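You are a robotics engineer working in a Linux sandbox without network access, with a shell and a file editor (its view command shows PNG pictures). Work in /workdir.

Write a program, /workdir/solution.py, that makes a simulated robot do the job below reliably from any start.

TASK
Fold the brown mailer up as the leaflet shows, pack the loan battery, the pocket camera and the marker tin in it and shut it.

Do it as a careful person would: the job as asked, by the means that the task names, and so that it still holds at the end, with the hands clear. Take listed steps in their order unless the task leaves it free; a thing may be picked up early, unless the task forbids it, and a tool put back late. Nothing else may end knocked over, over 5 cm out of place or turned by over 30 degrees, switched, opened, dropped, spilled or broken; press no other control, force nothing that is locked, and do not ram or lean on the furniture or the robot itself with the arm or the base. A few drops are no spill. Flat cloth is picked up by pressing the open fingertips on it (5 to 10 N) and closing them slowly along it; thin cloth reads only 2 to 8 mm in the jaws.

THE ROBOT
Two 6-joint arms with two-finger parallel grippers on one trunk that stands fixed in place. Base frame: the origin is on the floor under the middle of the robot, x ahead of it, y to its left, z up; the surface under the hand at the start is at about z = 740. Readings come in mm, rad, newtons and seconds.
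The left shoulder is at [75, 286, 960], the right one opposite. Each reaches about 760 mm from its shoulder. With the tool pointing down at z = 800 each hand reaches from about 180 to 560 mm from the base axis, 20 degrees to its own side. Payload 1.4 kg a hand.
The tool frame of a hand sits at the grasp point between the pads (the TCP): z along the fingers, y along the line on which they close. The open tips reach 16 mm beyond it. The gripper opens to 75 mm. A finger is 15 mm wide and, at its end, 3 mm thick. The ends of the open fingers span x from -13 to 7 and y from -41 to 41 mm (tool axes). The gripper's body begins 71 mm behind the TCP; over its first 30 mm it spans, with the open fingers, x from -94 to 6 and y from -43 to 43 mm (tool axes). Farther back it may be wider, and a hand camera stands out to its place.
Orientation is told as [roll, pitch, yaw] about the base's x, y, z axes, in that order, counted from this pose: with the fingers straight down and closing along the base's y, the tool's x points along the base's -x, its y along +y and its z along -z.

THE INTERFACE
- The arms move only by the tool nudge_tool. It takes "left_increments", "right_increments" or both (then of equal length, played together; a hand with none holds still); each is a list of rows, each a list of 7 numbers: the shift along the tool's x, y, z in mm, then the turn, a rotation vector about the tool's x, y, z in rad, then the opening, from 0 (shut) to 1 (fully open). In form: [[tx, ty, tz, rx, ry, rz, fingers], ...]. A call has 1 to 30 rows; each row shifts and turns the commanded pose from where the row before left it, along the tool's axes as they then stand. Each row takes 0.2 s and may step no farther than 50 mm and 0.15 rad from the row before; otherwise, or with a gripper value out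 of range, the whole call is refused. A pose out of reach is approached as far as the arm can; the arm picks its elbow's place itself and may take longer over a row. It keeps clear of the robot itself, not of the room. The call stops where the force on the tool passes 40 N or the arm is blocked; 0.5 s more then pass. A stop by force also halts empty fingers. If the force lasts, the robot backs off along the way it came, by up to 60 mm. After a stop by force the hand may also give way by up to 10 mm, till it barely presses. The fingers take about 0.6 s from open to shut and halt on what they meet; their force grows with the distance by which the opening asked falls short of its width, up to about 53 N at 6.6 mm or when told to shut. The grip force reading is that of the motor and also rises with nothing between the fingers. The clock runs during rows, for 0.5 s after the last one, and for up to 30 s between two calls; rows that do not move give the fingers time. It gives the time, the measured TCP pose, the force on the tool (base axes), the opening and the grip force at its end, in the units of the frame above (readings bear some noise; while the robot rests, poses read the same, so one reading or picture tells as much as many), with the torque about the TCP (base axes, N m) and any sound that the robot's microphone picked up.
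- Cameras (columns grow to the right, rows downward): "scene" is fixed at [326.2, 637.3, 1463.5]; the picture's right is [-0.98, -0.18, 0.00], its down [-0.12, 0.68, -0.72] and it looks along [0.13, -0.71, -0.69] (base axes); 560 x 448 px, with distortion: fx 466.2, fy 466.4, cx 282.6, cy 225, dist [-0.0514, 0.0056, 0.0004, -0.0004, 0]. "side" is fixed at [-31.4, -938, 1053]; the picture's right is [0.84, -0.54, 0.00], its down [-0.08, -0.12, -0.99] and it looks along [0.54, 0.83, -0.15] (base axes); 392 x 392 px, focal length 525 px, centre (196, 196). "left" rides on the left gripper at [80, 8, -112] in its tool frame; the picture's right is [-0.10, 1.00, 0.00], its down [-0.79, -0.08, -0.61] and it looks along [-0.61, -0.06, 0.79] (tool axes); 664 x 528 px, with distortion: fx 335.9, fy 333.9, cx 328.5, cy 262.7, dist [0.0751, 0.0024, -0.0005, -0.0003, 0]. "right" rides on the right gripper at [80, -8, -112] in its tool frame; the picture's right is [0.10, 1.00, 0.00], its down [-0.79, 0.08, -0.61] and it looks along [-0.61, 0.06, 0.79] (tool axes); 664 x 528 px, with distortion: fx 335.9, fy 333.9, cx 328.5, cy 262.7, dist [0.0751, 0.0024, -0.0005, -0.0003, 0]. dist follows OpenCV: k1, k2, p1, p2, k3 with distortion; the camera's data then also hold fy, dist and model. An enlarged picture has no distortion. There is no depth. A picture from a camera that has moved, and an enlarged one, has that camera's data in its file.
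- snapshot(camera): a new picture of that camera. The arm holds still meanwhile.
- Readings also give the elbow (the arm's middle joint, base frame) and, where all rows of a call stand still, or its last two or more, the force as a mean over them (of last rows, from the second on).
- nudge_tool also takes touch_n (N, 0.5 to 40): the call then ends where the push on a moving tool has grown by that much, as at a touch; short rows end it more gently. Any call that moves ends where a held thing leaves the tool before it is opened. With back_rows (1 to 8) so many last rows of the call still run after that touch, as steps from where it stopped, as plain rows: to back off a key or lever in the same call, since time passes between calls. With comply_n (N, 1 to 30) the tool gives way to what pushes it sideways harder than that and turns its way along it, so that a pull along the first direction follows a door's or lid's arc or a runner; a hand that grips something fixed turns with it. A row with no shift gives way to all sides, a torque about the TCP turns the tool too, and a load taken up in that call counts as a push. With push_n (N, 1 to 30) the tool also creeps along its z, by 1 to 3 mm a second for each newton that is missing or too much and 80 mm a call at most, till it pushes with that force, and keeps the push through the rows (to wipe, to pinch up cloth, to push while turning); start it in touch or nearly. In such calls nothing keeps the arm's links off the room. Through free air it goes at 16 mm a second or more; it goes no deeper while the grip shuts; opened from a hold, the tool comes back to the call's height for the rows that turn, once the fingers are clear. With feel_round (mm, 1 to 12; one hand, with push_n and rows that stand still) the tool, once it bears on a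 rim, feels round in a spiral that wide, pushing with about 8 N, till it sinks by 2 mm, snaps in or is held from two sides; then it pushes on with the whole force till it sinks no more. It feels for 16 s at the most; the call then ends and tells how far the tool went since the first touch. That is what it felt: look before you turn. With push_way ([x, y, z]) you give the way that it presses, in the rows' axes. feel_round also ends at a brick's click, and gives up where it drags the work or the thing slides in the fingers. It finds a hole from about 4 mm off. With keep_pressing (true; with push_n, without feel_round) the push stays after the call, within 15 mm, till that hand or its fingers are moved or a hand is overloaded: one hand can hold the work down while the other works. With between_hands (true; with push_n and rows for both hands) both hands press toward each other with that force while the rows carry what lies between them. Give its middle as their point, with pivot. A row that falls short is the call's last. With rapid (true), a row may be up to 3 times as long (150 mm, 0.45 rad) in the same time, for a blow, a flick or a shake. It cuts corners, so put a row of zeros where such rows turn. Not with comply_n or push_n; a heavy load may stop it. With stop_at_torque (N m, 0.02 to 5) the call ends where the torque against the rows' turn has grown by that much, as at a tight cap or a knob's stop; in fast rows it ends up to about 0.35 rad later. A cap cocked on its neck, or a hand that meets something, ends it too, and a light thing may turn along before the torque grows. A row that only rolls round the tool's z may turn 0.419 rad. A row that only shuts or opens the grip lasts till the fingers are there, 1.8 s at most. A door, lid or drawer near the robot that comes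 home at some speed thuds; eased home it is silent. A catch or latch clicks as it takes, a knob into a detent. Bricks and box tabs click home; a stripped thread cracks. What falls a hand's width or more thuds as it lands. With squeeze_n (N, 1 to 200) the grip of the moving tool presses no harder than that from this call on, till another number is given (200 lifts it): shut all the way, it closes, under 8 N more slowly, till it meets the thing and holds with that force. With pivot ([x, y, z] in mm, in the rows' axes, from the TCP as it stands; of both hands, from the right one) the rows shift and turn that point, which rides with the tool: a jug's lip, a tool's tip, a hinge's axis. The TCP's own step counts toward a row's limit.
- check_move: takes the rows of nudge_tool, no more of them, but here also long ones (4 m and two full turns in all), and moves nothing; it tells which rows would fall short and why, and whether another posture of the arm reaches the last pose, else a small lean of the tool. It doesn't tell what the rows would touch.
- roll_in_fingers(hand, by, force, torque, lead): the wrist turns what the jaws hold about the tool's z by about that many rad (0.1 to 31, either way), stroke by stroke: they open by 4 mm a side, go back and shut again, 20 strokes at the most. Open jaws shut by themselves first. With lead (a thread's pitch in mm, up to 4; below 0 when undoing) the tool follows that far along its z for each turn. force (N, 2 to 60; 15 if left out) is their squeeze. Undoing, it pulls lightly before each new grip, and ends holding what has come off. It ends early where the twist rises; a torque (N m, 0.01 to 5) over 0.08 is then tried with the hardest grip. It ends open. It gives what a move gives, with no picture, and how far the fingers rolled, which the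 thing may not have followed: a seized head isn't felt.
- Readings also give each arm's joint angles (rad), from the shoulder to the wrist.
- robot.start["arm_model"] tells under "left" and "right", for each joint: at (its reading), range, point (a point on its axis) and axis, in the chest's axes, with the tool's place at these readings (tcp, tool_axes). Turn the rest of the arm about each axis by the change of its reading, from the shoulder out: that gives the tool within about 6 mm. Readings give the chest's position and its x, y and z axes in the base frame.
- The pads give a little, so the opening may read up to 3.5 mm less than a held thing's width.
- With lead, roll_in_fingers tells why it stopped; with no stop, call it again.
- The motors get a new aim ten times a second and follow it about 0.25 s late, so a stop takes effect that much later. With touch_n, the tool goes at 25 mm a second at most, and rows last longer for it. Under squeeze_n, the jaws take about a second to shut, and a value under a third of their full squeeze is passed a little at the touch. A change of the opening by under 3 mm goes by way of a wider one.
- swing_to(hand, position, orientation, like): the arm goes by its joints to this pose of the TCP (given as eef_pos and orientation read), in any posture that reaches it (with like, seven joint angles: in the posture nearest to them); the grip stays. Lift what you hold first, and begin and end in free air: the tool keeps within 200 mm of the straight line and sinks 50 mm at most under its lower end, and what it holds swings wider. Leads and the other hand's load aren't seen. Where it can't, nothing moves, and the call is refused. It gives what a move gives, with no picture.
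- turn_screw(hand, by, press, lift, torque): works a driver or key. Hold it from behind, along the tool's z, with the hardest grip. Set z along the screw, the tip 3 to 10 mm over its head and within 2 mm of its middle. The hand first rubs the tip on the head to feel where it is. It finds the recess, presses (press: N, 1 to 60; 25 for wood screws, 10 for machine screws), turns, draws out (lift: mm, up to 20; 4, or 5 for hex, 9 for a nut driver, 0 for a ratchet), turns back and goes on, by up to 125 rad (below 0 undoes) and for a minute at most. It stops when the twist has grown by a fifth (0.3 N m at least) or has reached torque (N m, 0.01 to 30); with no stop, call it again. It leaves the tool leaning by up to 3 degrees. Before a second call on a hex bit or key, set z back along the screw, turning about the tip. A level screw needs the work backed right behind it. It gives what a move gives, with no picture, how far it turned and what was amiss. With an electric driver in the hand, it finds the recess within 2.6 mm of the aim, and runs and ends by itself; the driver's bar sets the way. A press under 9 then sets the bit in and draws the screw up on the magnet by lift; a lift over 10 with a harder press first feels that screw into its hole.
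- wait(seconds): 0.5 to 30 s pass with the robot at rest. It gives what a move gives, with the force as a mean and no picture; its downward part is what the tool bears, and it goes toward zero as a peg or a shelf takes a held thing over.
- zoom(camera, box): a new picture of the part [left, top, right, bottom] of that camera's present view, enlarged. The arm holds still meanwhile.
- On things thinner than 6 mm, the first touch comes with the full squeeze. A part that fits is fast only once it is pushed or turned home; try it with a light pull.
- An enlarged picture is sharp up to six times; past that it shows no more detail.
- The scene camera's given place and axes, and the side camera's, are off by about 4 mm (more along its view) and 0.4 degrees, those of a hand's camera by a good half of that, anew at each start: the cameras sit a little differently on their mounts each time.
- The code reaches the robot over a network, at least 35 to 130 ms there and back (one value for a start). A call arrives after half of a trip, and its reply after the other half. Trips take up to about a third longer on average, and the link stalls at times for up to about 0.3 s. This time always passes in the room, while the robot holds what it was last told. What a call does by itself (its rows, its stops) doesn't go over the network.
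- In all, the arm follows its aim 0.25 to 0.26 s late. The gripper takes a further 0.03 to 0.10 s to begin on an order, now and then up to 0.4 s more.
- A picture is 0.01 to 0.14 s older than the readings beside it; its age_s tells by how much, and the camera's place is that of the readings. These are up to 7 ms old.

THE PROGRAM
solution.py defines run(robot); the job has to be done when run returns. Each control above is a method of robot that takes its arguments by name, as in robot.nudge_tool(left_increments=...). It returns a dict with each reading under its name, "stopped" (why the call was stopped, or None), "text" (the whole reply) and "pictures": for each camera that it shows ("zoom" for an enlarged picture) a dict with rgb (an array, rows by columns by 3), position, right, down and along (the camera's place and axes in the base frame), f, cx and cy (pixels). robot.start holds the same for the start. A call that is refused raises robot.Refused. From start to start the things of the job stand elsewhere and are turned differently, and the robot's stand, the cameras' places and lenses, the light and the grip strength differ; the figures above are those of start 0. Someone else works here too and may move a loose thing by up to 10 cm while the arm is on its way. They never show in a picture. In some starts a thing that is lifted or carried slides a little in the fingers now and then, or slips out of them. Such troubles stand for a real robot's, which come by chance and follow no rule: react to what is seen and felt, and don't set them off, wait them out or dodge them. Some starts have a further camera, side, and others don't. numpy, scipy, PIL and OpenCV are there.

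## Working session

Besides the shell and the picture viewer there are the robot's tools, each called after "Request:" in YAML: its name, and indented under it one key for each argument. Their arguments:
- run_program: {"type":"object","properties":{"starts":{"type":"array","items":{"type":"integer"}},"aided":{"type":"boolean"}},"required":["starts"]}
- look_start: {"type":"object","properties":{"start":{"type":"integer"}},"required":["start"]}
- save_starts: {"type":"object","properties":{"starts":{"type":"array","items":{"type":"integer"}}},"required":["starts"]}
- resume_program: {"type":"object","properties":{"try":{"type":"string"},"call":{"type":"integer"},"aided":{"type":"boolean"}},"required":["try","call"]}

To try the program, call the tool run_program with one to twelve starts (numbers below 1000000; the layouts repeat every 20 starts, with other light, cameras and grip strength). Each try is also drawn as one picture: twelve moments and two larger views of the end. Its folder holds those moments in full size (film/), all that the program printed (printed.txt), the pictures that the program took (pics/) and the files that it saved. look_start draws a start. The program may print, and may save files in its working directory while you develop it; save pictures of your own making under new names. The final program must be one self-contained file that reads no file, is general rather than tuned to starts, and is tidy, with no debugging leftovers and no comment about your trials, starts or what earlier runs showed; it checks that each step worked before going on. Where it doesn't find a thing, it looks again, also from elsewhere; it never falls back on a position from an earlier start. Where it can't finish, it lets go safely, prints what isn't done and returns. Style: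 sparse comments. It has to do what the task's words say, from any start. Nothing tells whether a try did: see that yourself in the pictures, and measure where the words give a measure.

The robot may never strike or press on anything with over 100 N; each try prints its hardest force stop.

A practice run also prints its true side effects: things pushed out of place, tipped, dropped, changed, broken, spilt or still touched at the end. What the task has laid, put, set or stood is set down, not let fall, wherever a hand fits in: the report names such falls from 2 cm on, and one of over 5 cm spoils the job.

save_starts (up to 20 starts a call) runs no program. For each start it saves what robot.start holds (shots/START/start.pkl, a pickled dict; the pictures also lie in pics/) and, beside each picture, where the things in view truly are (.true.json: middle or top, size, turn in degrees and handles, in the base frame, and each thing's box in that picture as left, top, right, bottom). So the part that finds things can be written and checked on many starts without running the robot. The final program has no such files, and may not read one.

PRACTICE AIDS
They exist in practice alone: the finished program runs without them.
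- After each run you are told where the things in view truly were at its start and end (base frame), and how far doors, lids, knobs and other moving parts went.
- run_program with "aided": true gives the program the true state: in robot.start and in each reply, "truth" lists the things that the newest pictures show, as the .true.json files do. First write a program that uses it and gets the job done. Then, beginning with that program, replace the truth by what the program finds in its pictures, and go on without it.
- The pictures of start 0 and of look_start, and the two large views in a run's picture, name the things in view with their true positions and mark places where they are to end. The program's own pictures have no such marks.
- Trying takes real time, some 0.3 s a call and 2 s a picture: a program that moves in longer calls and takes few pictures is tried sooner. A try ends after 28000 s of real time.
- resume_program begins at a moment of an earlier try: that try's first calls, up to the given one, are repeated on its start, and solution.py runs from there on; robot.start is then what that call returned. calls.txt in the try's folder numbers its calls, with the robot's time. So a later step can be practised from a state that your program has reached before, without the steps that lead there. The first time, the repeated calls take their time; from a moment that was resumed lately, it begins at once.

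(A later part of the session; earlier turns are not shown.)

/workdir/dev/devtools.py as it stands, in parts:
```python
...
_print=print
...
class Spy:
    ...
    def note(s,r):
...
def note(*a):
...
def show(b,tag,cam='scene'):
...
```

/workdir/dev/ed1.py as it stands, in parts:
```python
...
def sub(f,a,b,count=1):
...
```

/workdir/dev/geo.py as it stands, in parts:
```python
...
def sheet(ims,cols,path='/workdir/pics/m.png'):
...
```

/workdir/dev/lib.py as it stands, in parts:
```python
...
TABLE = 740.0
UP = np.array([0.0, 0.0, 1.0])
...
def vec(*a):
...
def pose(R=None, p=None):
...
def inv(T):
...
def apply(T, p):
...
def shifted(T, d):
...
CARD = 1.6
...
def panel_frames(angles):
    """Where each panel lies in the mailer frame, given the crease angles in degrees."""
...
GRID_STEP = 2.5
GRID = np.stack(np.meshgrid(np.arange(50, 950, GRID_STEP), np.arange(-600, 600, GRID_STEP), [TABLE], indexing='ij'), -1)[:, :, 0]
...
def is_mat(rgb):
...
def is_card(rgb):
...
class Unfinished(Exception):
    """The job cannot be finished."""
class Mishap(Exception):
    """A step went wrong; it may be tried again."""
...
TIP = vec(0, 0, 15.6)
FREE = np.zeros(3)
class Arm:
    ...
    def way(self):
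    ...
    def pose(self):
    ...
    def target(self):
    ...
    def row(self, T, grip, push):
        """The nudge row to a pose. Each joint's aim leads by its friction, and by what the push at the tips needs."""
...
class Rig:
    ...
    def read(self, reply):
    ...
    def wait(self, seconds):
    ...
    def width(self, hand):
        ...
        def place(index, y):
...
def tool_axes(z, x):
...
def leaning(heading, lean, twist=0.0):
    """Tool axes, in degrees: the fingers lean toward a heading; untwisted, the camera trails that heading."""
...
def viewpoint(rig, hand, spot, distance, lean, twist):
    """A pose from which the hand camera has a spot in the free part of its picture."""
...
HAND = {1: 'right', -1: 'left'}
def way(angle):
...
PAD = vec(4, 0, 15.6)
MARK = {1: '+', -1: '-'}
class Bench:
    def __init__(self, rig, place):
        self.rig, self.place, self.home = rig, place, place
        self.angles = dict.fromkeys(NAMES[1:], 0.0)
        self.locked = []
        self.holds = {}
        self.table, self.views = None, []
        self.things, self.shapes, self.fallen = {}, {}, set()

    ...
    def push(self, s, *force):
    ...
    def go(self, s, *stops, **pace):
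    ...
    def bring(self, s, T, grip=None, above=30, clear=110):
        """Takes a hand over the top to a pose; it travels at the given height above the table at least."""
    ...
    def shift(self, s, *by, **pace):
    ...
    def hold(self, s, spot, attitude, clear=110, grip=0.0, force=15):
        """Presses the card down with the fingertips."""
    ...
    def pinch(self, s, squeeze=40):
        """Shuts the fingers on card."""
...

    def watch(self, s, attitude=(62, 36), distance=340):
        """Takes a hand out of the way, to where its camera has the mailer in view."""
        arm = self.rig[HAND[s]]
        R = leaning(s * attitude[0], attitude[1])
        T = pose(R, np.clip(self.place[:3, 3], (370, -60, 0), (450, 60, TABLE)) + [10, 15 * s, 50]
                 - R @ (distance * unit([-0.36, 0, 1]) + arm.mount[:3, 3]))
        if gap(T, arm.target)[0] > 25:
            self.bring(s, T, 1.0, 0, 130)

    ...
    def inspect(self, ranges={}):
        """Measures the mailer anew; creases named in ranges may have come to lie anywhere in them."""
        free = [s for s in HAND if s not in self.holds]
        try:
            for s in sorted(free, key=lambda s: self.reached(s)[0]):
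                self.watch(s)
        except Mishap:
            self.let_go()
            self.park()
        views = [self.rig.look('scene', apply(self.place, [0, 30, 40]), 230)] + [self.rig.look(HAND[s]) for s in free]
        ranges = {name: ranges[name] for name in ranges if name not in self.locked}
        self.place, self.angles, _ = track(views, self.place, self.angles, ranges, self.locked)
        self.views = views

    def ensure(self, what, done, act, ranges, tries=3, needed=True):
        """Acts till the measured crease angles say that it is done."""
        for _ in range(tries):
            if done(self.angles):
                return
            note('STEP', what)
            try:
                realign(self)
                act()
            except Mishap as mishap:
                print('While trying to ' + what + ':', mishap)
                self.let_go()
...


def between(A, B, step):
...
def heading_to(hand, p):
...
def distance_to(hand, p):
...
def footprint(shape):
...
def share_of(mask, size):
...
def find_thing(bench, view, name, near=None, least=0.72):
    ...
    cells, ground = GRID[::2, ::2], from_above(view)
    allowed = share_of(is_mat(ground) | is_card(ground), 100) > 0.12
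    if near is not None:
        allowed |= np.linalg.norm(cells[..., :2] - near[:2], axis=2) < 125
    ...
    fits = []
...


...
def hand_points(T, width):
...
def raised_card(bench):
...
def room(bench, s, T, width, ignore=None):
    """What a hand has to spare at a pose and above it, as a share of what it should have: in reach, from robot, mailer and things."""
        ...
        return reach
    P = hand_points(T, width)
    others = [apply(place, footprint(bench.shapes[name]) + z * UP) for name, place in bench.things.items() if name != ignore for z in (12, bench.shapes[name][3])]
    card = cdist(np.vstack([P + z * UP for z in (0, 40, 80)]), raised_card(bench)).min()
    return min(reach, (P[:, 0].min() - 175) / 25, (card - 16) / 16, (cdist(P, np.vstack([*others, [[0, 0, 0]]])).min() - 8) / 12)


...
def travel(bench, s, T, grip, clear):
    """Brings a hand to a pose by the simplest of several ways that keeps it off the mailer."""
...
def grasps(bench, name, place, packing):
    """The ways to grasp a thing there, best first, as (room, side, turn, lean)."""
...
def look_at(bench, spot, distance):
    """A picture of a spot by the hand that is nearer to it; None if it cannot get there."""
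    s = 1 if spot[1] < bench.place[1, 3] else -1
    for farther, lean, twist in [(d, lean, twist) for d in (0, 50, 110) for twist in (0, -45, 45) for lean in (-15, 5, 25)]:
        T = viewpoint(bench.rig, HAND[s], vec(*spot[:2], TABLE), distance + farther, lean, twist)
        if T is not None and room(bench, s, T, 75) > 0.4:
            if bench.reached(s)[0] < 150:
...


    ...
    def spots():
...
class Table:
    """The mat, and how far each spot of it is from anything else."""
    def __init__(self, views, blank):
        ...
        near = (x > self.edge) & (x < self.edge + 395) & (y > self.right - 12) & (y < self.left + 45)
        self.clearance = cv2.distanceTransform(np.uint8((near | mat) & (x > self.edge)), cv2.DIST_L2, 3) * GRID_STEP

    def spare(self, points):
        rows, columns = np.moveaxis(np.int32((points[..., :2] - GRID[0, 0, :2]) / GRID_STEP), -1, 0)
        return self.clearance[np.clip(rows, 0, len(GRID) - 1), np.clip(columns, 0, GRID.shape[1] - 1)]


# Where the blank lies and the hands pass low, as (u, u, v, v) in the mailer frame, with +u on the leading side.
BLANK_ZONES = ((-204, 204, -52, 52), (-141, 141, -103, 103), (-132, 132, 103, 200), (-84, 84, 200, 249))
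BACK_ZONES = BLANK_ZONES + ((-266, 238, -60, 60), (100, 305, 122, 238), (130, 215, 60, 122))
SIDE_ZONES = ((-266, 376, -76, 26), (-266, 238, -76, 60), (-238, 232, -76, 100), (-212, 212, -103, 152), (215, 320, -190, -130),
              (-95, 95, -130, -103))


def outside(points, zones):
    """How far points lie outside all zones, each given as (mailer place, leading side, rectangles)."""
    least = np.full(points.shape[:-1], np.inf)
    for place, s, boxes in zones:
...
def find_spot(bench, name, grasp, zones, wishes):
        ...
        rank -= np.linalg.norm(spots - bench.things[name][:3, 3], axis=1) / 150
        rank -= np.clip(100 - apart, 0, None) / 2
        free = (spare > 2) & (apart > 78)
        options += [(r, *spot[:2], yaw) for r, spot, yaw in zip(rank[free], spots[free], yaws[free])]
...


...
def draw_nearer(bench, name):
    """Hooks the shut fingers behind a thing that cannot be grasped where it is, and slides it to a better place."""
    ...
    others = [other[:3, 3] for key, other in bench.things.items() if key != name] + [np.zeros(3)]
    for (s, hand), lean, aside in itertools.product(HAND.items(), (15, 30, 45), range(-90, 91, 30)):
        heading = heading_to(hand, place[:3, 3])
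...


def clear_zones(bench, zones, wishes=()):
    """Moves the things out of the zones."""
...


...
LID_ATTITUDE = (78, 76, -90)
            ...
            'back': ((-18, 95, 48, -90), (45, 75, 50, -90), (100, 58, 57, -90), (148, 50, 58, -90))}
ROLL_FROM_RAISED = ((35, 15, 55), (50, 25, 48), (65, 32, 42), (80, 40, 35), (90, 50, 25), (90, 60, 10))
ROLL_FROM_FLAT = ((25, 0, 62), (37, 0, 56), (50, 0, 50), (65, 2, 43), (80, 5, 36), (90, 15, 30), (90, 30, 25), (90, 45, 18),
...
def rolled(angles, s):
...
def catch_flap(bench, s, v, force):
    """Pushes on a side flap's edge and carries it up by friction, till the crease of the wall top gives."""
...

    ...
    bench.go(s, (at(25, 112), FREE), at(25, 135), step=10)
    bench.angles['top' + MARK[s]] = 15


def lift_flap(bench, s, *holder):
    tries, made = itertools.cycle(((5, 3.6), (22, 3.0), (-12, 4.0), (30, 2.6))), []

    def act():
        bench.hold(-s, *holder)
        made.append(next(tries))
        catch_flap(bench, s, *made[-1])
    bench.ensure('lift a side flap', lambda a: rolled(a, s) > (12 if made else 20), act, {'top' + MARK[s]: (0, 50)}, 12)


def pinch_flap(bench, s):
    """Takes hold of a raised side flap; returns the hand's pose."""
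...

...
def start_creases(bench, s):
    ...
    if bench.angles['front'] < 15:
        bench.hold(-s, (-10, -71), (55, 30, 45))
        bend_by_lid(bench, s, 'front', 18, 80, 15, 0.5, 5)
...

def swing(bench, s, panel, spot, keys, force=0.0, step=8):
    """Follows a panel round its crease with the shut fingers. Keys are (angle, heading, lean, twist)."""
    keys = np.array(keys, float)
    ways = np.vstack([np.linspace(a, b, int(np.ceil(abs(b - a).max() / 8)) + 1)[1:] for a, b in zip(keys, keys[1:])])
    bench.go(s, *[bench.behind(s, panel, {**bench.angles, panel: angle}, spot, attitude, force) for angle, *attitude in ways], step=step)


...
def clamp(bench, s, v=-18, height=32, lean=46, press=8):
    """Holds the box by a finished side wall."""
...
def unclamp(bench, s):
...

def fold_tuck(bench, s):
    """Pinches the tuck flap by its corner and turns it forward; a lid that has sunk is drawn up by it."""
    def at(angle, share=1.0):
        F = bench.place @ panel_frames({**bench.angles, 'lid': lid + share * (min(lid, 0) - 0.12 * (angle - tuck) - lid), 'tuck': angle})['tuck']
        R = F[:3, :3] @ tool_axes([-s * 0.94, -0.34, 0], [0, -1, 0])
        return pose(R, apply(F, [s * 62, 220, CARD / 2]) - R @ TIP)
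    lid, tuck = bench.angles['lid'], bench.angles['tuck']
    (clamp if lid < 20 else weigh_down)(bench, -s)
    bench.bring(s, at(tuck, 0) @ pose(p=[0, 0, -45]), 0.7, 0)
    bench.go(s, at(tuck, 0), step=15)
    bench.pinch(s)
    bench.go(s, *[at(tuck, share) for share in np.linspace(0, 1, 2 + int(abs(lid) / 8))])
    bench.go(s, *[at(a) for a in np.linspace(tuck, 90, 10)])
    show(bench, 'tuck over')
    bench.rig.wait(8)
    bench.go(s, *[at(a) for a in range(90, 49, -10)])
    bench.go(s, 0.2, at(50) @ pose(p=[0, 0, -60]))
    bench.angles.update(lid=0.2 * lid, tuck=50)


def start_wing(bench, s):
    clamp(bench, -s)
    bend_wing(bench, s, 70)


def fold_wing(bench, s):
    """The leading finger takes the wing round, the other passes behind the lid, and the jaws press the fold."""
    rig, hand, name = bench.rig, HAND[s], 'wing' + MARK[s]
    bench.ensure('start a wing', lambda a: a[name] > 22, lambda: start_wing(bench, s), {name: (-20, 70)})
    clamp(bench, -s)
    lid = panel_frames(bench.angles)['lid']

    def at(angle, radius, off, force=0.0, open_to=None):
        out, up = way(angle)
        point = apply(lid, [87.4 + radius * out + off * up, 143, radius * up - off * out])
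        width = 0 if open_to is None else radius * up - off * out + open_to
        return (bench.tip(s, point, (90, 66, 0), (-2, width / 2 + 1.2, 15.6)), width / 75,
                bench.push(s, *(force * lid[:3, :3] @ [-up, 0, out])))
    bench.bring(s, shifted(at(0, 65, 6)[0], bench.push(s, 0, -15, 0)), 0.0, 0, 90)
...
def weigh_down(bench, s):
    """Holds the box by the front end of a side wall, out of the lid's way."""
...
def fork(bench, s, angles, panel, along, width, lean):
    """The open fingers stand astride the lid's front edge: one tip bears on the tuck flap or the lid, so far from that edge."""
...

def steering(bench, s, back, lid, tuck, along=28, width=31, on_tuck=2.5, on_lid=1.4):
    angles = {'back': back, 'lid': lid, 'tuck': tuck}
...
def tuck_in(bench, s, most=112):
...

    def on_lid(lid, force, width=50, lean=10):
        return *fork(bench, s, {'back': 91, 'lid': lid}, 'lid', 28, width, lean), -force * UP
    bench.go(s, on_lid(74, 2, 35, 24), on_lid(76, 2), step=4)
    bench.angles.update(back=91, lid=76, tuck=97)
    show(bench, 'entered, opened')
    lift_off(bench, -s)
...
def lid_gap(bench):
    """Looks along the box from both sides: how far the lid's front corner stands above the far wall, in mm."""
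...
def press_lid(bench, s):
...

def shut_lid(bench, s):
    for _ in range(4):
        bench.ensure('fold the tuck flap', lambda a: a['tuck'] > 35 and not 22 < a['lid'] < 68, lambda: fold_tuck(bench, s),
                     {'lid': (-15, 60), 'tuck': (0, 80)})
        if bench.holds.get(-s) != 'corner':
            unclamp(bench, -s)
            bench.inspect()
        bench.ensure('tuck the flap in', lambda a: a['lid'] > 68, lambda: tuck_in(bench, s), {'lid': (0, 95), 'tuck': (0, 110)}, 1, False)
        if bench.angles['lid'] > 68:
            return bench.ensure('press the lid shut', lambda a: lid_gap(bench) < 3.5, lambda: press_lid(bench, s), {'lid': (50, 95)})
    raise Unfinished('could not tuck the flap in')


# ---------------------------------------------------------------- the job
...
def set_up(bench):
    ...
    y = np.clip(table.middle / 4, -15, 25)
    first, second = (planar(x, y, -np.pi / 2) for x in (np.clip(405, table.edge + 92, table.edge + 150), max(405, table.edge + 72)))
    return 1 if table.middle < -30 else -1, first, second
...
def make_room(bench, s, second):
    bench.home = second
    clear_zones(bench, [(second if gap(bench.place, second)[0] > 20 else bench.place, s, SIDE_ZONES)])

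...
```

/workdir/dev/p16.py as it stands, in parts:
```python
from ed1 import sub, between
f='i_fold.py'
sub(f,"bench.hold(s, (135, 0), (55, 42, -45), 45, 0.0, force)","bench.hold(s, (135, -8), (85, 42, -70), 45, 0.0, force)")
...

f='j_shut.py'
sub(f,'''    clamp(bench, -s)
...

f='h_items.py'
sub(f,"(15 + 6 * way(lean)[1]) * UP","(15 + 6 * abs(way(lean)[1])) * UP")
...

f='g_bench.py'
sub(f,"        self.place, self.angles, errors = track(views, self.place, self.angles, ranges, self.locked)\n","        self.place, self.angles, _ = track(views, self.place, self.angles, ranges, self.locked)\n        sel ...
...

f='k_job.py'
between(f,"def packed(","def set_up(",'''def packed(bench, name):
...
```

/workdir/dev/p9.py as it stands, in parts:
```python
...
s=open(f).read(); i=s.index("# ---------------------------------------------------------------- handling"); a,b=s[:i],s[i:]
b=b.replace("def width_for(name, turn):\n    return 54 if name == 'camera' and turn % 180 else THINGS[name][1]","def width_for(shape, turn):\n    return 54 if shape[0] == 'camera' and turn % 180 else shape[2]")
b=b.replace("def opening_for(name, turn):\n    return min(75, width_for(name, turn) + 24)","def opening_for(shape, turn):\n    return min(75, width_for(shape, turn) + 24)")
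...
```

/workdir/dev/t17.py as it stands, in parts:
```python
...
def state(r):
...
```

```bash
cd /workdir/dev; for d in ../runs/06[3-7]_start*; do n=$(grep -c steered $d/notes.txt); if [ $n -gt 0 ]; then echo "$(basename $d) n=$n $(grep steered $d/notes.txt | head -1 | cut -c1-110) || $(grep 'steered 72' $d/notes.txt | head -1 | cut -c1-90)"; fi; done; python3 t27.py 067 | tail -30; cat t28.py; cat off.py; cat t29.py
```

```text
063_start34 n=12    478 steered [1.9 5.1 9. ] [0. 0. 0.]:  F=88 B=92 lid=37 tuck=109 w+=94 fe-=89 be-=90 o-=90 t-=93 i-=86 w-=9 || 
064_start34 n=3    478 steered [-3.5  9.2  8.9] [0. 0. 0.]:  F=88 B=92 lid=27 tuck=118 w+=94 fe-=90 be-=90 o-=90 t-=93 i-=86 w || 
065_start34 n=4    481 steered [-2.7 -0.2  4.2] [0. 0. 0.]:  F=88 B=92 lid=34 tuck=99 be-=90 | 0,2,-0 tilt 0 || 
066_start34 n=7    482 steered 36 [ 0.6 -0.  -5.4] [0. 0. 0.]:  F=88 B=92 lid=36 tuck=102 be-=90 | 0,2,-0 tilt 0 ||    494 steered 72 [ 0.2 -0.  -0.1] [-4.1  0.  -5.6]:  lid=72 | 0,2,-0 tilt 0
067_start22 n=7    561 steered 36 [-3.9 -0.  -6.9] [0. 0. 0.]:  B=91 lid=32 tuck=110 | 1,1,-0 tilt 0 ||    573 steered 72 [-0.9 -0.  -1.3] [-5.6  0.  -7.1]:  lid=73 | 1,1,-0 tilt 0
067_start26 n=7    567 steered 36 [-1.7  0.  -3.4] [0. 0. 0.]:  B=92 lid=34 tuck=113 t+=89 | 0,1,0 tilt 0 ||    579 steered 72 [-0.1 -0.  -0.6] [-4.8  0.  -3.9]:  lid=72 | 0,2,0 tilt 0
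067_start32 n=48    585 steered 36 [-23.2  -0.  -15.5] [0. 0. 0.]:  B=92 lid=6 tuck=74 i-=88 | -0,0,-0 tilt 0 || 
067_start37 n=7    508 steered 36 [-1.6  0.  -7.1] [0. 0. 0.]:  B=92 lid=32 tuck=107 | -0,0,-1 tilt 0 ||    520 steered 72 [-0.9  0.   0.4] [-1.2  0.  -2.8]:  lid=74 | 1,0,-1 tilt 0
067_start38 n=9    556 steered 36 [-2.6 -0.  -7.1] [0. 0. 0.]:  B=88 lid=37 tuck=104 | 1,0,-0 tilt 0 ||    572 steered 72 [ 0.2 -0.  -0.4] [2.9 0.  3. ]:  lid=79 w+=96 | 1,0,-0 tilt 0
067_start51 n=8    558 steered 36 [-3.9  0.  -3.6] [0. 0. 0.]:  B=92 lid=32 tuck=118 | 0,1,0 tilt 0 ||    572 steered 72 [-0.4  0.  -1.2] [-13.    0.   -7.6]:  lid=70 | -1,-0,0 tilt 0
067_start53 n=32    558 steered 36 [-23.8   0.  -14.5] [0. 0. 0.]:  B=92 lid=10 tuck=43 i+=88 | 2,-1,2 tilt 0 ||    715 steered 72 [-2.6  0.  -5.7] [-10.8   0.   -4.3]:  lid=86 tuck=36 | 0,-0,-0 tilt 0
067_start59 n=7    502 steered 36 [-1.5  0.  -5.3] [0. 0. 0.]:  B=92 lid=34 tuck=108 | -0,0,-1 tilt 0 ||    514 steered 72 [ 0.3  0.  -0.1] [-5.3  0.  -3. ]:  lid=73 | -0,1,-1 tilt 0
067s22 22/0>0.8 23/0>1.2 ; 067s26 0/24>1.4 0/21>1.3 ; 067s28 15/0>0.1 15/0>0.0 15/0>0.2 15/0>0.2 ; 067s30 0/0>1.3 0/0>1.3 24/0>1.3 22/0>1.0 ; 067s32 22/0>0.8 15/0>1.2 ; 067s37 0/17>1.1 0/22>1.3 ; 067s38 0/28>1.2 0/18>1.2 ; 067s51 0/0>1.2 0/0>1.2 0/14>1.2 ; 067s53 0/0>1.2 0/0>1.2 0/22>1.2 ; 067s55 15/0>1.3 ; 067s59 0/22>1.3
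import sys; __name__='x'; exec(open('/workdir/dev/t17.py').read())
b=state('61s31'); name='battery'; P=b.things[name]; print(P[:2,3],np.degrees(yaw_of(P)))
for dyaw in (0,3,-3):
  Q=P@planar(0,0,np.radians(dyaw),0)
  print(dyaw,[(turn,lean,round(room(b,-1,grasp_pose(Q,turn,lean),64,name),2),round(b.rig['left'].solve(grasp_pose(Q,turn,lean))[1],2)) for turn in (0,180) for lean in (6,20,33,41,49)])
print(heading_to('left',P[:3,3]),distance_to('left',P[:3,3]))
first=planar(405,-15,-np.pi/2)
swept=[(on_the_way(b.place,first,x),1,BLANK_ZONES) for x in np.linspace(0,1,13)]
print(outside(apply(P,footprint(b.shapes[name])),swept).min())
for gr in grasps(b,name,P,False): 
    p=find_spot(b,name,gr[1:],swept,[(first,1,BACK_ZONES),(first,1,SIDE_ZONES)]); print(gr,None if p is None else (p[:2,3],np.degrees(yaw_of(p))))
import sys; sys.path.insert(0,'/workdir/dev')
exec(open('/workdir/dev/lib.py').read()); exec(open('/workdir/dev/devtools.py').read())
from mont import mont, stream, logs
class Fake:
    start={}; Refused=Exception
def calls(r): return stream(rundir(r)+'/calls.pk')
def views_of(r):
    meta={n:(p,g) for n,p,g in stream(rundir(r)+'/views.pk')}; L={l['n']:l for l in stream(rundir(r)+'/log.pk')}
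    def get(n):
        l=L[n]; v=View(dict(l['pic'],rgb=cv2.imdecode(l['pic']['rgb'],1)),*meta[n]); v.camera=l['cam']; v.n=n; v.truth=l['truth']; return v
    get.all=L; return get
exec(open('/workdir/dev/geo.py').read())
import sys; __name__='x'; exec(open('/workdir/dev/off.py').read()); DRY=True
r=sys.argv[1]; g=views_of(r); views=[g(int(k)) for k in sys.argv[2:]]
tr={}
for v in views: tr.update({t['name']:t for t in v.truth})
P=lambda k:planar(*tr[k]['centre'][:2],np.radians(tr[k]['yaw']))
t=Table(views,P('brown mailer')); print(t.edge,t.right,t.left,GRID[0,0],GRID[-1,-1])
mat=np.any([is_mat(from_above(v)) for v in views],0)
ims=[np.uint8(np.clip(from_above(v),0,255))[::-1,::-1] for v in views[:1]+views[3:4]]+[np.uint8(np.dstack([mat*255]*3))[::-1,::-1]]
sheet([np.ascontiguousarray(i) for i in ims],3)
```

```bash
cd /workdir/dev; mkdir -p old/v67; cp [a-k]_*.py old/v67/; cat t17.py; cat > p17.py <<'EOF'
from ed1 import sub, between
G,H,I,J,K='g_bench.py','h_items.py','i_fold.py','j_shut.py','k_job.py'
# view of a side flap, ensure(due)
sub(G,"    def watch(self, s, attitude=(62, 36), distance=340):","    def watch(self, s, attitude=(62, 36), outward=0):")
sub(G,"""+ [10, 15 * s, 50]
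                 - R @ (distance * unit""","""+ [10, (15 - outward) * s, 50]
                 - R @ (340 * unit""")
sub(G,"                self.watch(s)\n","                self.watch(s, outward=130 * (list(ranges) == ['top' + MARK[s]]))\n")
sub(G,'''tries=3, needed=True):
        """Acts till the measured crease angles say that it is done."""
        for _ in range(tries):
            if done(self.angles):
''','''tries=3, needed=True, due=False):
        """Acts till the measured crease angles say that it is done; if it is due, once at least."""
        for attempt in range(tries):
            if (attempt or not due) and done(self.angles):
''')
sub(G,"        self.holds = {}\n        self.table, self.views = None, []","        self.holds, self.catches = {}, 0\n        self.table, self.views = None, []")
between(I,"def lift_flap(","def pinch_flap(",'''def lift_flap(bench, s, *holder):
    def act():
        bench.hold(-s, *holder)
        bench.catches += 1
        catch_flap(bench, s, *CATCHES[bench.catches % len(CATCHES)])
    bench.ensure('lift a side flap', lambda a: rolled(a, s) > 12, act, {'top' + MARK[s]: (0, 50)}, 12, due=rolled(bench.angles, s) < 20)


''')
sub(I,"    bench.angles['top' + MARK[s]] = 15\n","    bench.angles['top' + MARK[s]] = 10\n")
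sub(I,"ROLL_FROM_RAISED = (","CATCHES = ((30, 2.6), (5, 3.6), (22, 3.0), (-12, 4.0))\nROLL_FROM_RAISED = (")
sub(I,"bench.hold(-s, (-10, -71), (55, 30, 45))","bench.hold(-s, (-10, -71), (62, 26, 25))")
sub(I,'''def swing(bench, s, panel, spot, keys, force=0.0, step=8):
    """Follows a panel round its crease with the shut fingers. Keys are (angle, heading, lean, twist)."""
    keys = np.array(keys, float)
    ways = np.vstack([np.linspace(a, b, int(np.ceil(abs(b - a).max() / 8)) + 1)[1:] for a, b in zip(keys, keys[1:])])
    bench.go(s, *[bench.behind(s, panel, {**bench.angles, panel: angle}, spot, attitude, force) for angle, *attitude in ways], step=step)
''','''def through(keys):
    """Rows of numbers that lead from the first key through the others in small steps."""
    keys = np.array(keys, float)
    return np.vstack([np.linspace(a, b, int(np.ceil(abs(b - a).max() / 8)) + 1)[1:] for a, b in zip(keys, keys[1:])])


def swing(bench, s, panel, spot, keys, force=0.0, step=8):
    """Follows a panel round its crease with the shut fingers. Keys are (angle, heading, lean, twist)."""
    bench.go(s, *[bench.behind(s, panel, {**bench.angles, panel: angle}, spot, attitude, force) for angle, *attitude in through(keys)], step=step)
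''')
# things
sub(H,"    allowed = share_of(is_mat(ground) | is_card(ground), 100) > 0.12\n","    allowed = (share_of(is_mat(ground) | is_card(ground), 100) > 0.12) & bench.table.open[::2, ::2]\n")
sub(H,"""    P = hand_points(T, width)
    others =""","""    P = hand_points(T, width)
    if bench.table.beyond(P):
        return -1.0
    others =""")
between(H,"    def spare(self, points):","# Where the blank lies",'''    def spare(self, points):
        return self.clearance[cells_of(points)]

    def beyond(self, points):
        """Whether any point lies where other things stand; those lean back."""
        ground = points - np.outer(points[:, 2] - TABLE, [0.4, 0, 0])
        return not self.open[cells_of(ground[ground[:, 0] > self.edge + 395])].all()


def cells_of(points):
    rows, columns = np.moveaxis(np.int32((points[..., :2] - GRID[0, 0, :2]) / GRID_STEP), -1, 0)
    return np.clip(rows, 0, len(GRID) - 1), np.clip(columns, 0, GRID.shape[1] - 1)


''')
sub(H,"""cv2.DIST_L2, 3) * GRID_STEP
""","""cv2.DIST_L2, 3) * GRID_STEP
        disc = cv2.getStructuringElement(cv2.MORPH_ELLIPSE, (int(110 / GRID_STEP) | 1,) * 2)
        self.open = cv2.morphologyEx(np.uint8(near | mat), cv2.MORPH_CLOSE, disc) > 0
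""")
between(H,"    for farther, lean, twist in [(d, lean","        if T is not None and room","""    for ahead, farther, twist, lean in itertools.product((0, 70, 130), (0, 50, 110), (0, -45, 45, -85, 85), (-15, 5, 25)):
        T = viewpoint(bench.rig, HAND[s], vec(spot[0] + ahead, spot[1], TABLE), distance + farther + ahead, lean, twist)
""")
sub(H,"        rank -= np.clip(100 - apart, 0, None) / 2\n","        rank -= np.clip(100 - apart, 0, None) / 2 + np.clip(300 - spots[:, 0], 0, None) / 6\n")
between(H,"    for (s, hand), lean, aside in itertools.product(HAND.items(), (15, 30, 45)","def clear_zones",'''    for (s, hand), aside, pull in itertools.product(HAND.items(), range(-90, 91, 30), (75, 130)):
        heading = heading_to(hand, place[:3, 3])
        along = -vec(*way(heading + aside), 0)
        track = place[:3, 3] + np.outer(np.linspace(25, pull, 5), along)
        free = min(1, (bench.table.spare(track[-1]) - 20) / 20, (cdist(track, others).min() - 62) / 15, (cdist(track, raised_card(bench)).min() - 50) / 20)
        if free < 0 or s * place[1, 3] > 130:
            continue
        gain = bool(grasps(bench, name, shifted(place, pull * along), False)) + (distance_to(hand, place[:3, 3]) - distance_to(hand, track[-1])) / 250
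        for lean, twist in ((15, 0), (30, 0), (45, 0), (45, -90), (45, 90), (55, -90), (55, 90)):
            R = leaning(heading, lean, twist)
            behind = 8 + 16 * np.tan(np.radians(lean)) - (footprint(shape) @ place[:3, :3].T @ along).min()
            T = pose(R, place[:3, 3] + 12 * UP - behind * along - R @ PAD)
            spare = min(free, *(room(bench, s, shifted(T, d * along), 0, name) for d in (0, pull + 15)))
            if spare > 0:
                options.append((gain + spare - abs(aside) / 120 - lean / 200 - pull / 300, len(options), s, T, along, pull))
    if not options:
        raise Mishap('there is no way to move it aside')
    *_, s, T, along, pull = max(options)
    note('draw nearer', name, s, along, pull)
    travel(bench, s, shifted(T, 40 * UP), 0.0, 80)
    bench.go(s, T, (shifted(T, 20 * along), 1.5 * along), shifted(T, (pull + 15) * along), step=8)
    bench.go(s, (shifted(T, pull * along), FREE), shifted(T, pull * along + 60 * UP))
    bench.things[name] = shifted(place, (pull - 5) * along)


''')
sub(K,"table.edge + 150)","table.edge + 156)")
sub(K,"else bench.place, s, SIDE_ZONES)])","else bench.place, s, SIDE_ZONES), (bench.place, s, ((-215, 215, -115, 115),))])")
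# lid
between(J,"def fold_tuck(","def start_wing(",'''def fold_tuck(bench, s):
    """Pinches the tuck flap by its corner and turns it forward; one that was bent before is eased farther back."""
    def at(angle, share=1.0):
        F = bench.place @ panel_frames({**bench.angles, 'lid': lid + share * (min(lid, 0) - 0.12 * (angle - tuck) - lid), 'tuck': angle})['tuck']
        R = F[:3, :3] @ tool_axes([-s * 0.94, -0.34, 0], [0, -1, 0])
        return pose(R, apply(F, [s * 62, 220, CARD / 2]) - R @ TIP)
    lid, tuck = bench.angles['lid'], min(bench.angles['tuck'], 55)
    end = np.interp(tuck, (20, 55), (50, 38))
    clamp(bench, -s)
    bench.bring(s, at(tuck, 0) @ pose(p=[0, 0, -45]), 0.7, 0)
    bench.go(s, at(tuck, 0), step=15)
    bench.pinch(s)
    bench.go(s, at(tuck), *[at(a) for a in np.linspace(tuck, 90, 10)])
    show(bench, 'tuck over')
    bench.rig.wait(8)
    bench.go(s, *[at(a) for a in np.linspace(90, end, 5)])
    bench.go(s, 0.2, at(end) @ pose(p=[0, 0, -60]))
    bench.angles.update(lid=0.2 * lid, tuck=47)


def open_lid(bench, s):
    """Pushes a lid that has sunk back by its tuck flap, so far that it springs to upright."""
    def at(lid, force=0.0):
        return bench.behind(s, 'tuck', {**bench.angles, 'lid': lid, 'tuck': 45}, (60, 220), LID_ATTITUDE, force, face=1)
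    lid = bench.angles['lid']
    weigh_down(bench, -s)
    first, far = at(lid + 10)[0], -6 - 0.55 * lid
    bench.bring(s, shifted(first, bench.push(s, 60, 0, 0)), 0.0, 0, 130)
    bench.go(s, first, step=12)
    bench.go(s, *[at(a, 0.5) for a in np.linspace(lid, far, 10)], step=10)
    show(bench, 'lid back')
    bench.rig.wait(5)
    bench.go(s, *[at(a) for a in np.linspace(far, 18, 5)], step=12)
    bench.shift(s, 70, 0, 0)
    bench.angles['lid'] = 5


''')
between(J,"def steering(","    def on_lid(",'''def steering(bench, s, back, lid, tuck, width=31, on_tuck=2.5, on_lid=1.4):
    angles = {'back': back, 'lid': lid, 'tuck': tuck}
    frames = panel_frames(angles)
    return (*fork(bench, s, angles, 'tuck', 28, width, max(0, back + lid + tuck / 2 - 180)),
            bench.place[:3, :3] @ (on_tuck * frames['tuck'][:3, 2] + on_lid * frames['lid'][:3, 2]))


def steer_lid(bench, s, tuck=112):
    """One finger lowers the lid while the other keeps the tuck flap inside the front wall. Bent much farther, it would not hold."""
    rig, hand = bench.rig, HAND[s]
    start = bench.angles['back'], bench.angles['lid'], min(bench.angles['tuck'], 48) - 12, 50, 0, 0
    bench.bring(s, steering(bench, s, *start)[0], 50 / 75, 20, 225)
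    keys = start, (*start[:2], 48, 50, 0.2, 0), (91, 36, 61, 50, 0.8, 0), (91, 38, 75, 48, 1.6, 0), (91, 40, 92, 33, 2.3, 0.4), (91, 42, tuck - 6, 31, 2.5, 1.3)
    bench.go(s, *[steering(bench, s, *row) for row in through(keys)], step=14)
    lid, trim = 42, np.zeros(3)
    for _ in range(11):
        T, *rest = steering(bench, s, 91, lid, tuck)
        bench.go(s, (shifted(T, trim), *rest), step=4)
        miss = (T - rig[hand].pose)[:3, 3] * [1, 0, 1]
        show(bench, 'steered %d %s %s %.1f' % (lid, miss, trim, rig.width(hand)))
        if rig.width(hand) > 36 or np.linalg.norm(miss) > 17:
            break
        trim = np.clip(trim + 0.7 * miss, -16, 16)
        if lid == 72:
            return
        if lid != 54 or np.linalg.norm(miss) < 2.5:
            lid += 6
    bench.go(s, (rig[hand].pose, FREE), 0.9, shifted(rig[hand].pose, 100 * UP), step=10)
    bench.angles['lid'] = 0.5 * lid
    raise Mishap('the lid does not follow the fingers')


def tuck_in(bench, s):
''')
sub(J,'''28, width, lean), -force * UP
''','''28, width, lean), -force * UP
    weigh_down(bench, -s)
    steer_lid(bench, s)
''')
between(J,"def shut_lid(",None,'''def shut_lid(bench, s):
    for _ in range(4):
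        if bench.angles['lid'] < 68:
            bench.ensure('open the lid again', lambda a: a['lid'] < 17, lambda: open_lid(bench, s), {'lid': (-15, 60), 'tuck': (0, 70)})
            bench.ensure('fold the tuck flap', lambda a: a['tuck'] > 35, lambda: fold_tuck(bench, s), {'lid': (-15, 25), 'tuck': (0, 60)}, due=True)
            unclamp(bench, -s)
            bench.inspect()
            bench.ensure('tuck the flap in', lambda a: a['lid'] > 68, lambda: tuck_in(bench, s), {'lid': (0, 95), 'tuck': (30, 110)}, 1, False)
        bench.ensure('press the lid shut', lambda a: a['lid'] < 68 or lid_gap(bench) < 3.5, lambda: press_lid(bench, s), {'lid': (40, 95)})
        if bench.angles['lid'] >= 68:
            return
    raise Unfinished('could not tuck the flap in')
''')
EOF
python3 p17.py && python3 build.py && python3 -c "import lib" && grep -n "GRID_STEP =\|^GRID" lib.py
```

```text
"""planning state after set_up, from a run's pictures"""
exec(open('/workdir/dev/off.py').read()); DRY=True
import re
def state(r):
    g=views_of(r); txt=open(rundir(r)+'/notes.txt').read(); n=int(re.search(r'(\d+) table',txt).group(1))
    st=pickle.load(open('/workdir/shots/7/start.pkl','rb')); Fake.start=st; rig=Rig(Fake()); tr={}
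    for h in HANDS: rig[h].aim=rig[h].q=rig[h].solve(parked(h))[0]
    views=[]
    for k in range(n-14,n+1):
        try: v=g(k)
        except Exception: continue
        views.append(v); tr.update({t['name']:t for t in v.truth})
    P=lambda k:planar(*tr[k]['centre'][:2],np.radians(tr[k]['yaw']))
    b=Bench(rig,P('brown mailer')); b.table=Table(views[-5:],b.place)
    for k in TITEM: b.things[k]=P(TITEM[k])@(planar(0,0,-np.pi/2,0)@pose(p=[-9,0,0]) if k=='camera' else np.eye(4)); b.shapes[k]=THINGS[k][0]
    return b
if __name__=='__main__':
    b=state(sys.argv[1]); name=sys.argv[2]; t=b.table; print(t.edge,t.right,t.left)
    first=planar(405,np.clip(t.middle/4,-15,25),-np.pi/2)
    swept=[(on_the_way(b.place,first,x),1,BLANK_ZONES) for x in np.linspace(0,1,13)]
    for gr in grasps(b,name,b.things[name],False): 
        p=find_spot(b,name,gr[1:],swept,[(first,1,BACK_ZONES),(first,1,SIDE_ZONES)]); print(gr,None if p is None else (p[:2,3],np.degrees(yaw_of(p))))
    print(outside(apply(b.things[name],footprint(b.shapes[name])),swept).min())
294:GRID_STEP = 2.5
295:GRID = np.stack(np.meshgrid(np.arange(50, 950, GRID_STEP), np.arange(-600, 600, GRID_STEP), [TABLE], indexing='ij'), -1)[:, :, 0]
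```

```bash
cd /workdir/dev; cat > t31.py <<'EOF'
import sys; __name__='x'; exec(open('/workdir/dev/t17.py').read())
note=lambda *a:_print(*a)
Rig.play=lambda s,p,**o:[s[h].row(*r) for h in p for r in p[h][-1:]]; Rig.settle=lambda s,h:None
Rig.look=lambda s,h,*a:(h,s[h].target@s[h].mount)
ims=[]
for r in sys.argv[1:]:
    try: b=state(r)
    except Exception as e: _print(r,'no',e); continue
    out=f'{r} edge {b.table.edge:.0f}'
    im=np.uint8(np.dstack([b.table.open*120+(b.table.clearance>0)*100]*3)).copy()
    for name,P in b.things.items():
        cv2.circle(im,tuple(int(x) for x in cells_of(P[:3,3])[::-1]),8,(255,0,0),2)
        t0=time.time(); n=len(grasps(b,name,P,False)); old=Table.beyond; Table.beyond=lambda s,p:False; m=len(grasps(b,name,P,False)); Table.beyond=old
        v=look_at(b,P[:3,3],220); uv=None
        if v is not None:
            c=apply(inv(v[1]),P[:3,3]); uv=np.r_[c[:2]/c[2]*335+[328,263],c[2]].round()
        out+=f' | {name[:3]} {P[:2,3].round()} g{n}/{m} {uv}'+('' if b.table.open[cells_of(P[:3,3])] else ' CLOSED')
        if not n:
            try: draw_nearer(b,name); out+=f' drawn {b.things[name][:2,3].round()} g{len(grasps(b,name,b.things[name],False))}'
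            except Mishap as e: out+=' NOWAY'
    _print(out); ims.append(np.ascontiguousarray(im[::-1,::-1]))
sheet(ims,5)
EOF
ls ../runs | grep -E "^0(6[01]|67)" | tr '\n' ' '; grep -n "def sheet" -A8 geo.py; time python3 t31.py 67s22 67s26 67s28 67s30 67s32 67s36 67s37 67s38 67s51 67s53 67s55 67s59
```

```text
060_start0 060_start1 060_start10 060_start11 060_start14 060_start15 060_start17 060_start19 060_start3 060_start4 060_start8 060_start9 061_start20 061_start21 061_start23 061_start24 061_start25 061_start27 061_start29 061_start31 061_start33 061_start34 061_start35 061_start39 067_start22 067_start26 067_start28 067_start30 067_start32 067_start36 067_start37 067_start38 067_start51 067_start53 067_start55 067_start59 74:def sheet(ims,cols,path='/workdir/pics/m.png'):
75-    ims=list(ims)
76-    while len(ims)%cols: ims.append(np.zeros_like(ims[0]))
77-    cv2.imwrite(path,np.vstack([np.hstack(ims[i:i+cols]) for i in range(0,len(ims),cols)])[:,:,::-1])
67s22 edge 340 | bat [514. 283.] g6/6 [340. 154. 209.] | cam [ 624. -216.] g5/5 [316. 154. 209.] | tin [ 427. -236.] g72/72 [316. 154. 209.]
67s26 edge 290 | bat [568. 258.] g4/4 [340. 154. 209.] | cam [ 691. -175.] g2/2 [316. 154. 209.] | tin [ 624. -271.] g19/19 [316. 154. 209.]
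67s28 edge 288 | bat [708. 207.] g1/1 [340. 154. 209.] | cam [ 365. -230.] g17/17 [316. 154. 209.] | tin [ 688. -151.] g6/6 [316. 154. 209.]
draw nearer battery -1 [-1. -0. -0.] 130
67s30 edge 290 | bat [693. 303.] g0/0 [340. 154. 209.] drawn [568. 302.] g9 | cam [ 518. -153.] g18/18 [316. 154. 209.] | tin [ 618. -160.] g18/18 [316. 154. 209.]
67s32 edge 286 | bat [438. 325.] g7/7 [340. 154. 209.] | cam [ 572. -209.] g8/8 [316. 154. 209.] | tin [ 681. -236.] g5/5 [316. 154. 209.]
67s36 no 'NoneType' object has no attribute 'group'
draw nearer camera 1 [-0.8 -0.5 -0. ] 75
67s37 edge 286 | bat [604. 276.] g3/3 [340. 154. 209.] | cam [ 720. -265.] g0/0 [316. 154. 209.] drawn [ 662. -303.] g4 | tin [ 595. -231.] g30/30 [316. 154. 209.]
67s38 edge 238 | bat [584. 137.] g5/5 [340. 154. 209.] | cam [ 570. -282.] g11/11 [316. 154. 209.] | tin [ 361. -289.] g75/75 [316. 154. 209.]
67s51 edge 293 | bat [552. 138.] g7/7 [340. 154. 209.] | cam [ 452. -399.] g13/13 [316. 154. 209.] | tin [ 593. -276.] g29/29 [316. 154. 209.]
67s53 edge 200 | bat [526. 234.] g5/5 [340. 154. 209.] | cam [ 449. -217.] g15/15 [316. 154. 209.] | tin [ 528. -125.] g65/65 [316. 154. 209.]
67s55 edge 188 | bat [405. 378.] g7/7 [340. 154. 209.] | cam [ 536. -171.] g14/14 [316. 154. 209.] | tin [557. -96.] g38/38 [316. 154. 209.]
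67s59 edge 343 | bat [486. 183.] g8/8 [340. 154. 209.] | cam [ 580. -295.] g8/8 [316. 154. 209.] | tin [ 399. -323.] g76/76 [316. 154. 209.]
real	0m10.014s
user	0m9.797s
sys	0m0.436s
```

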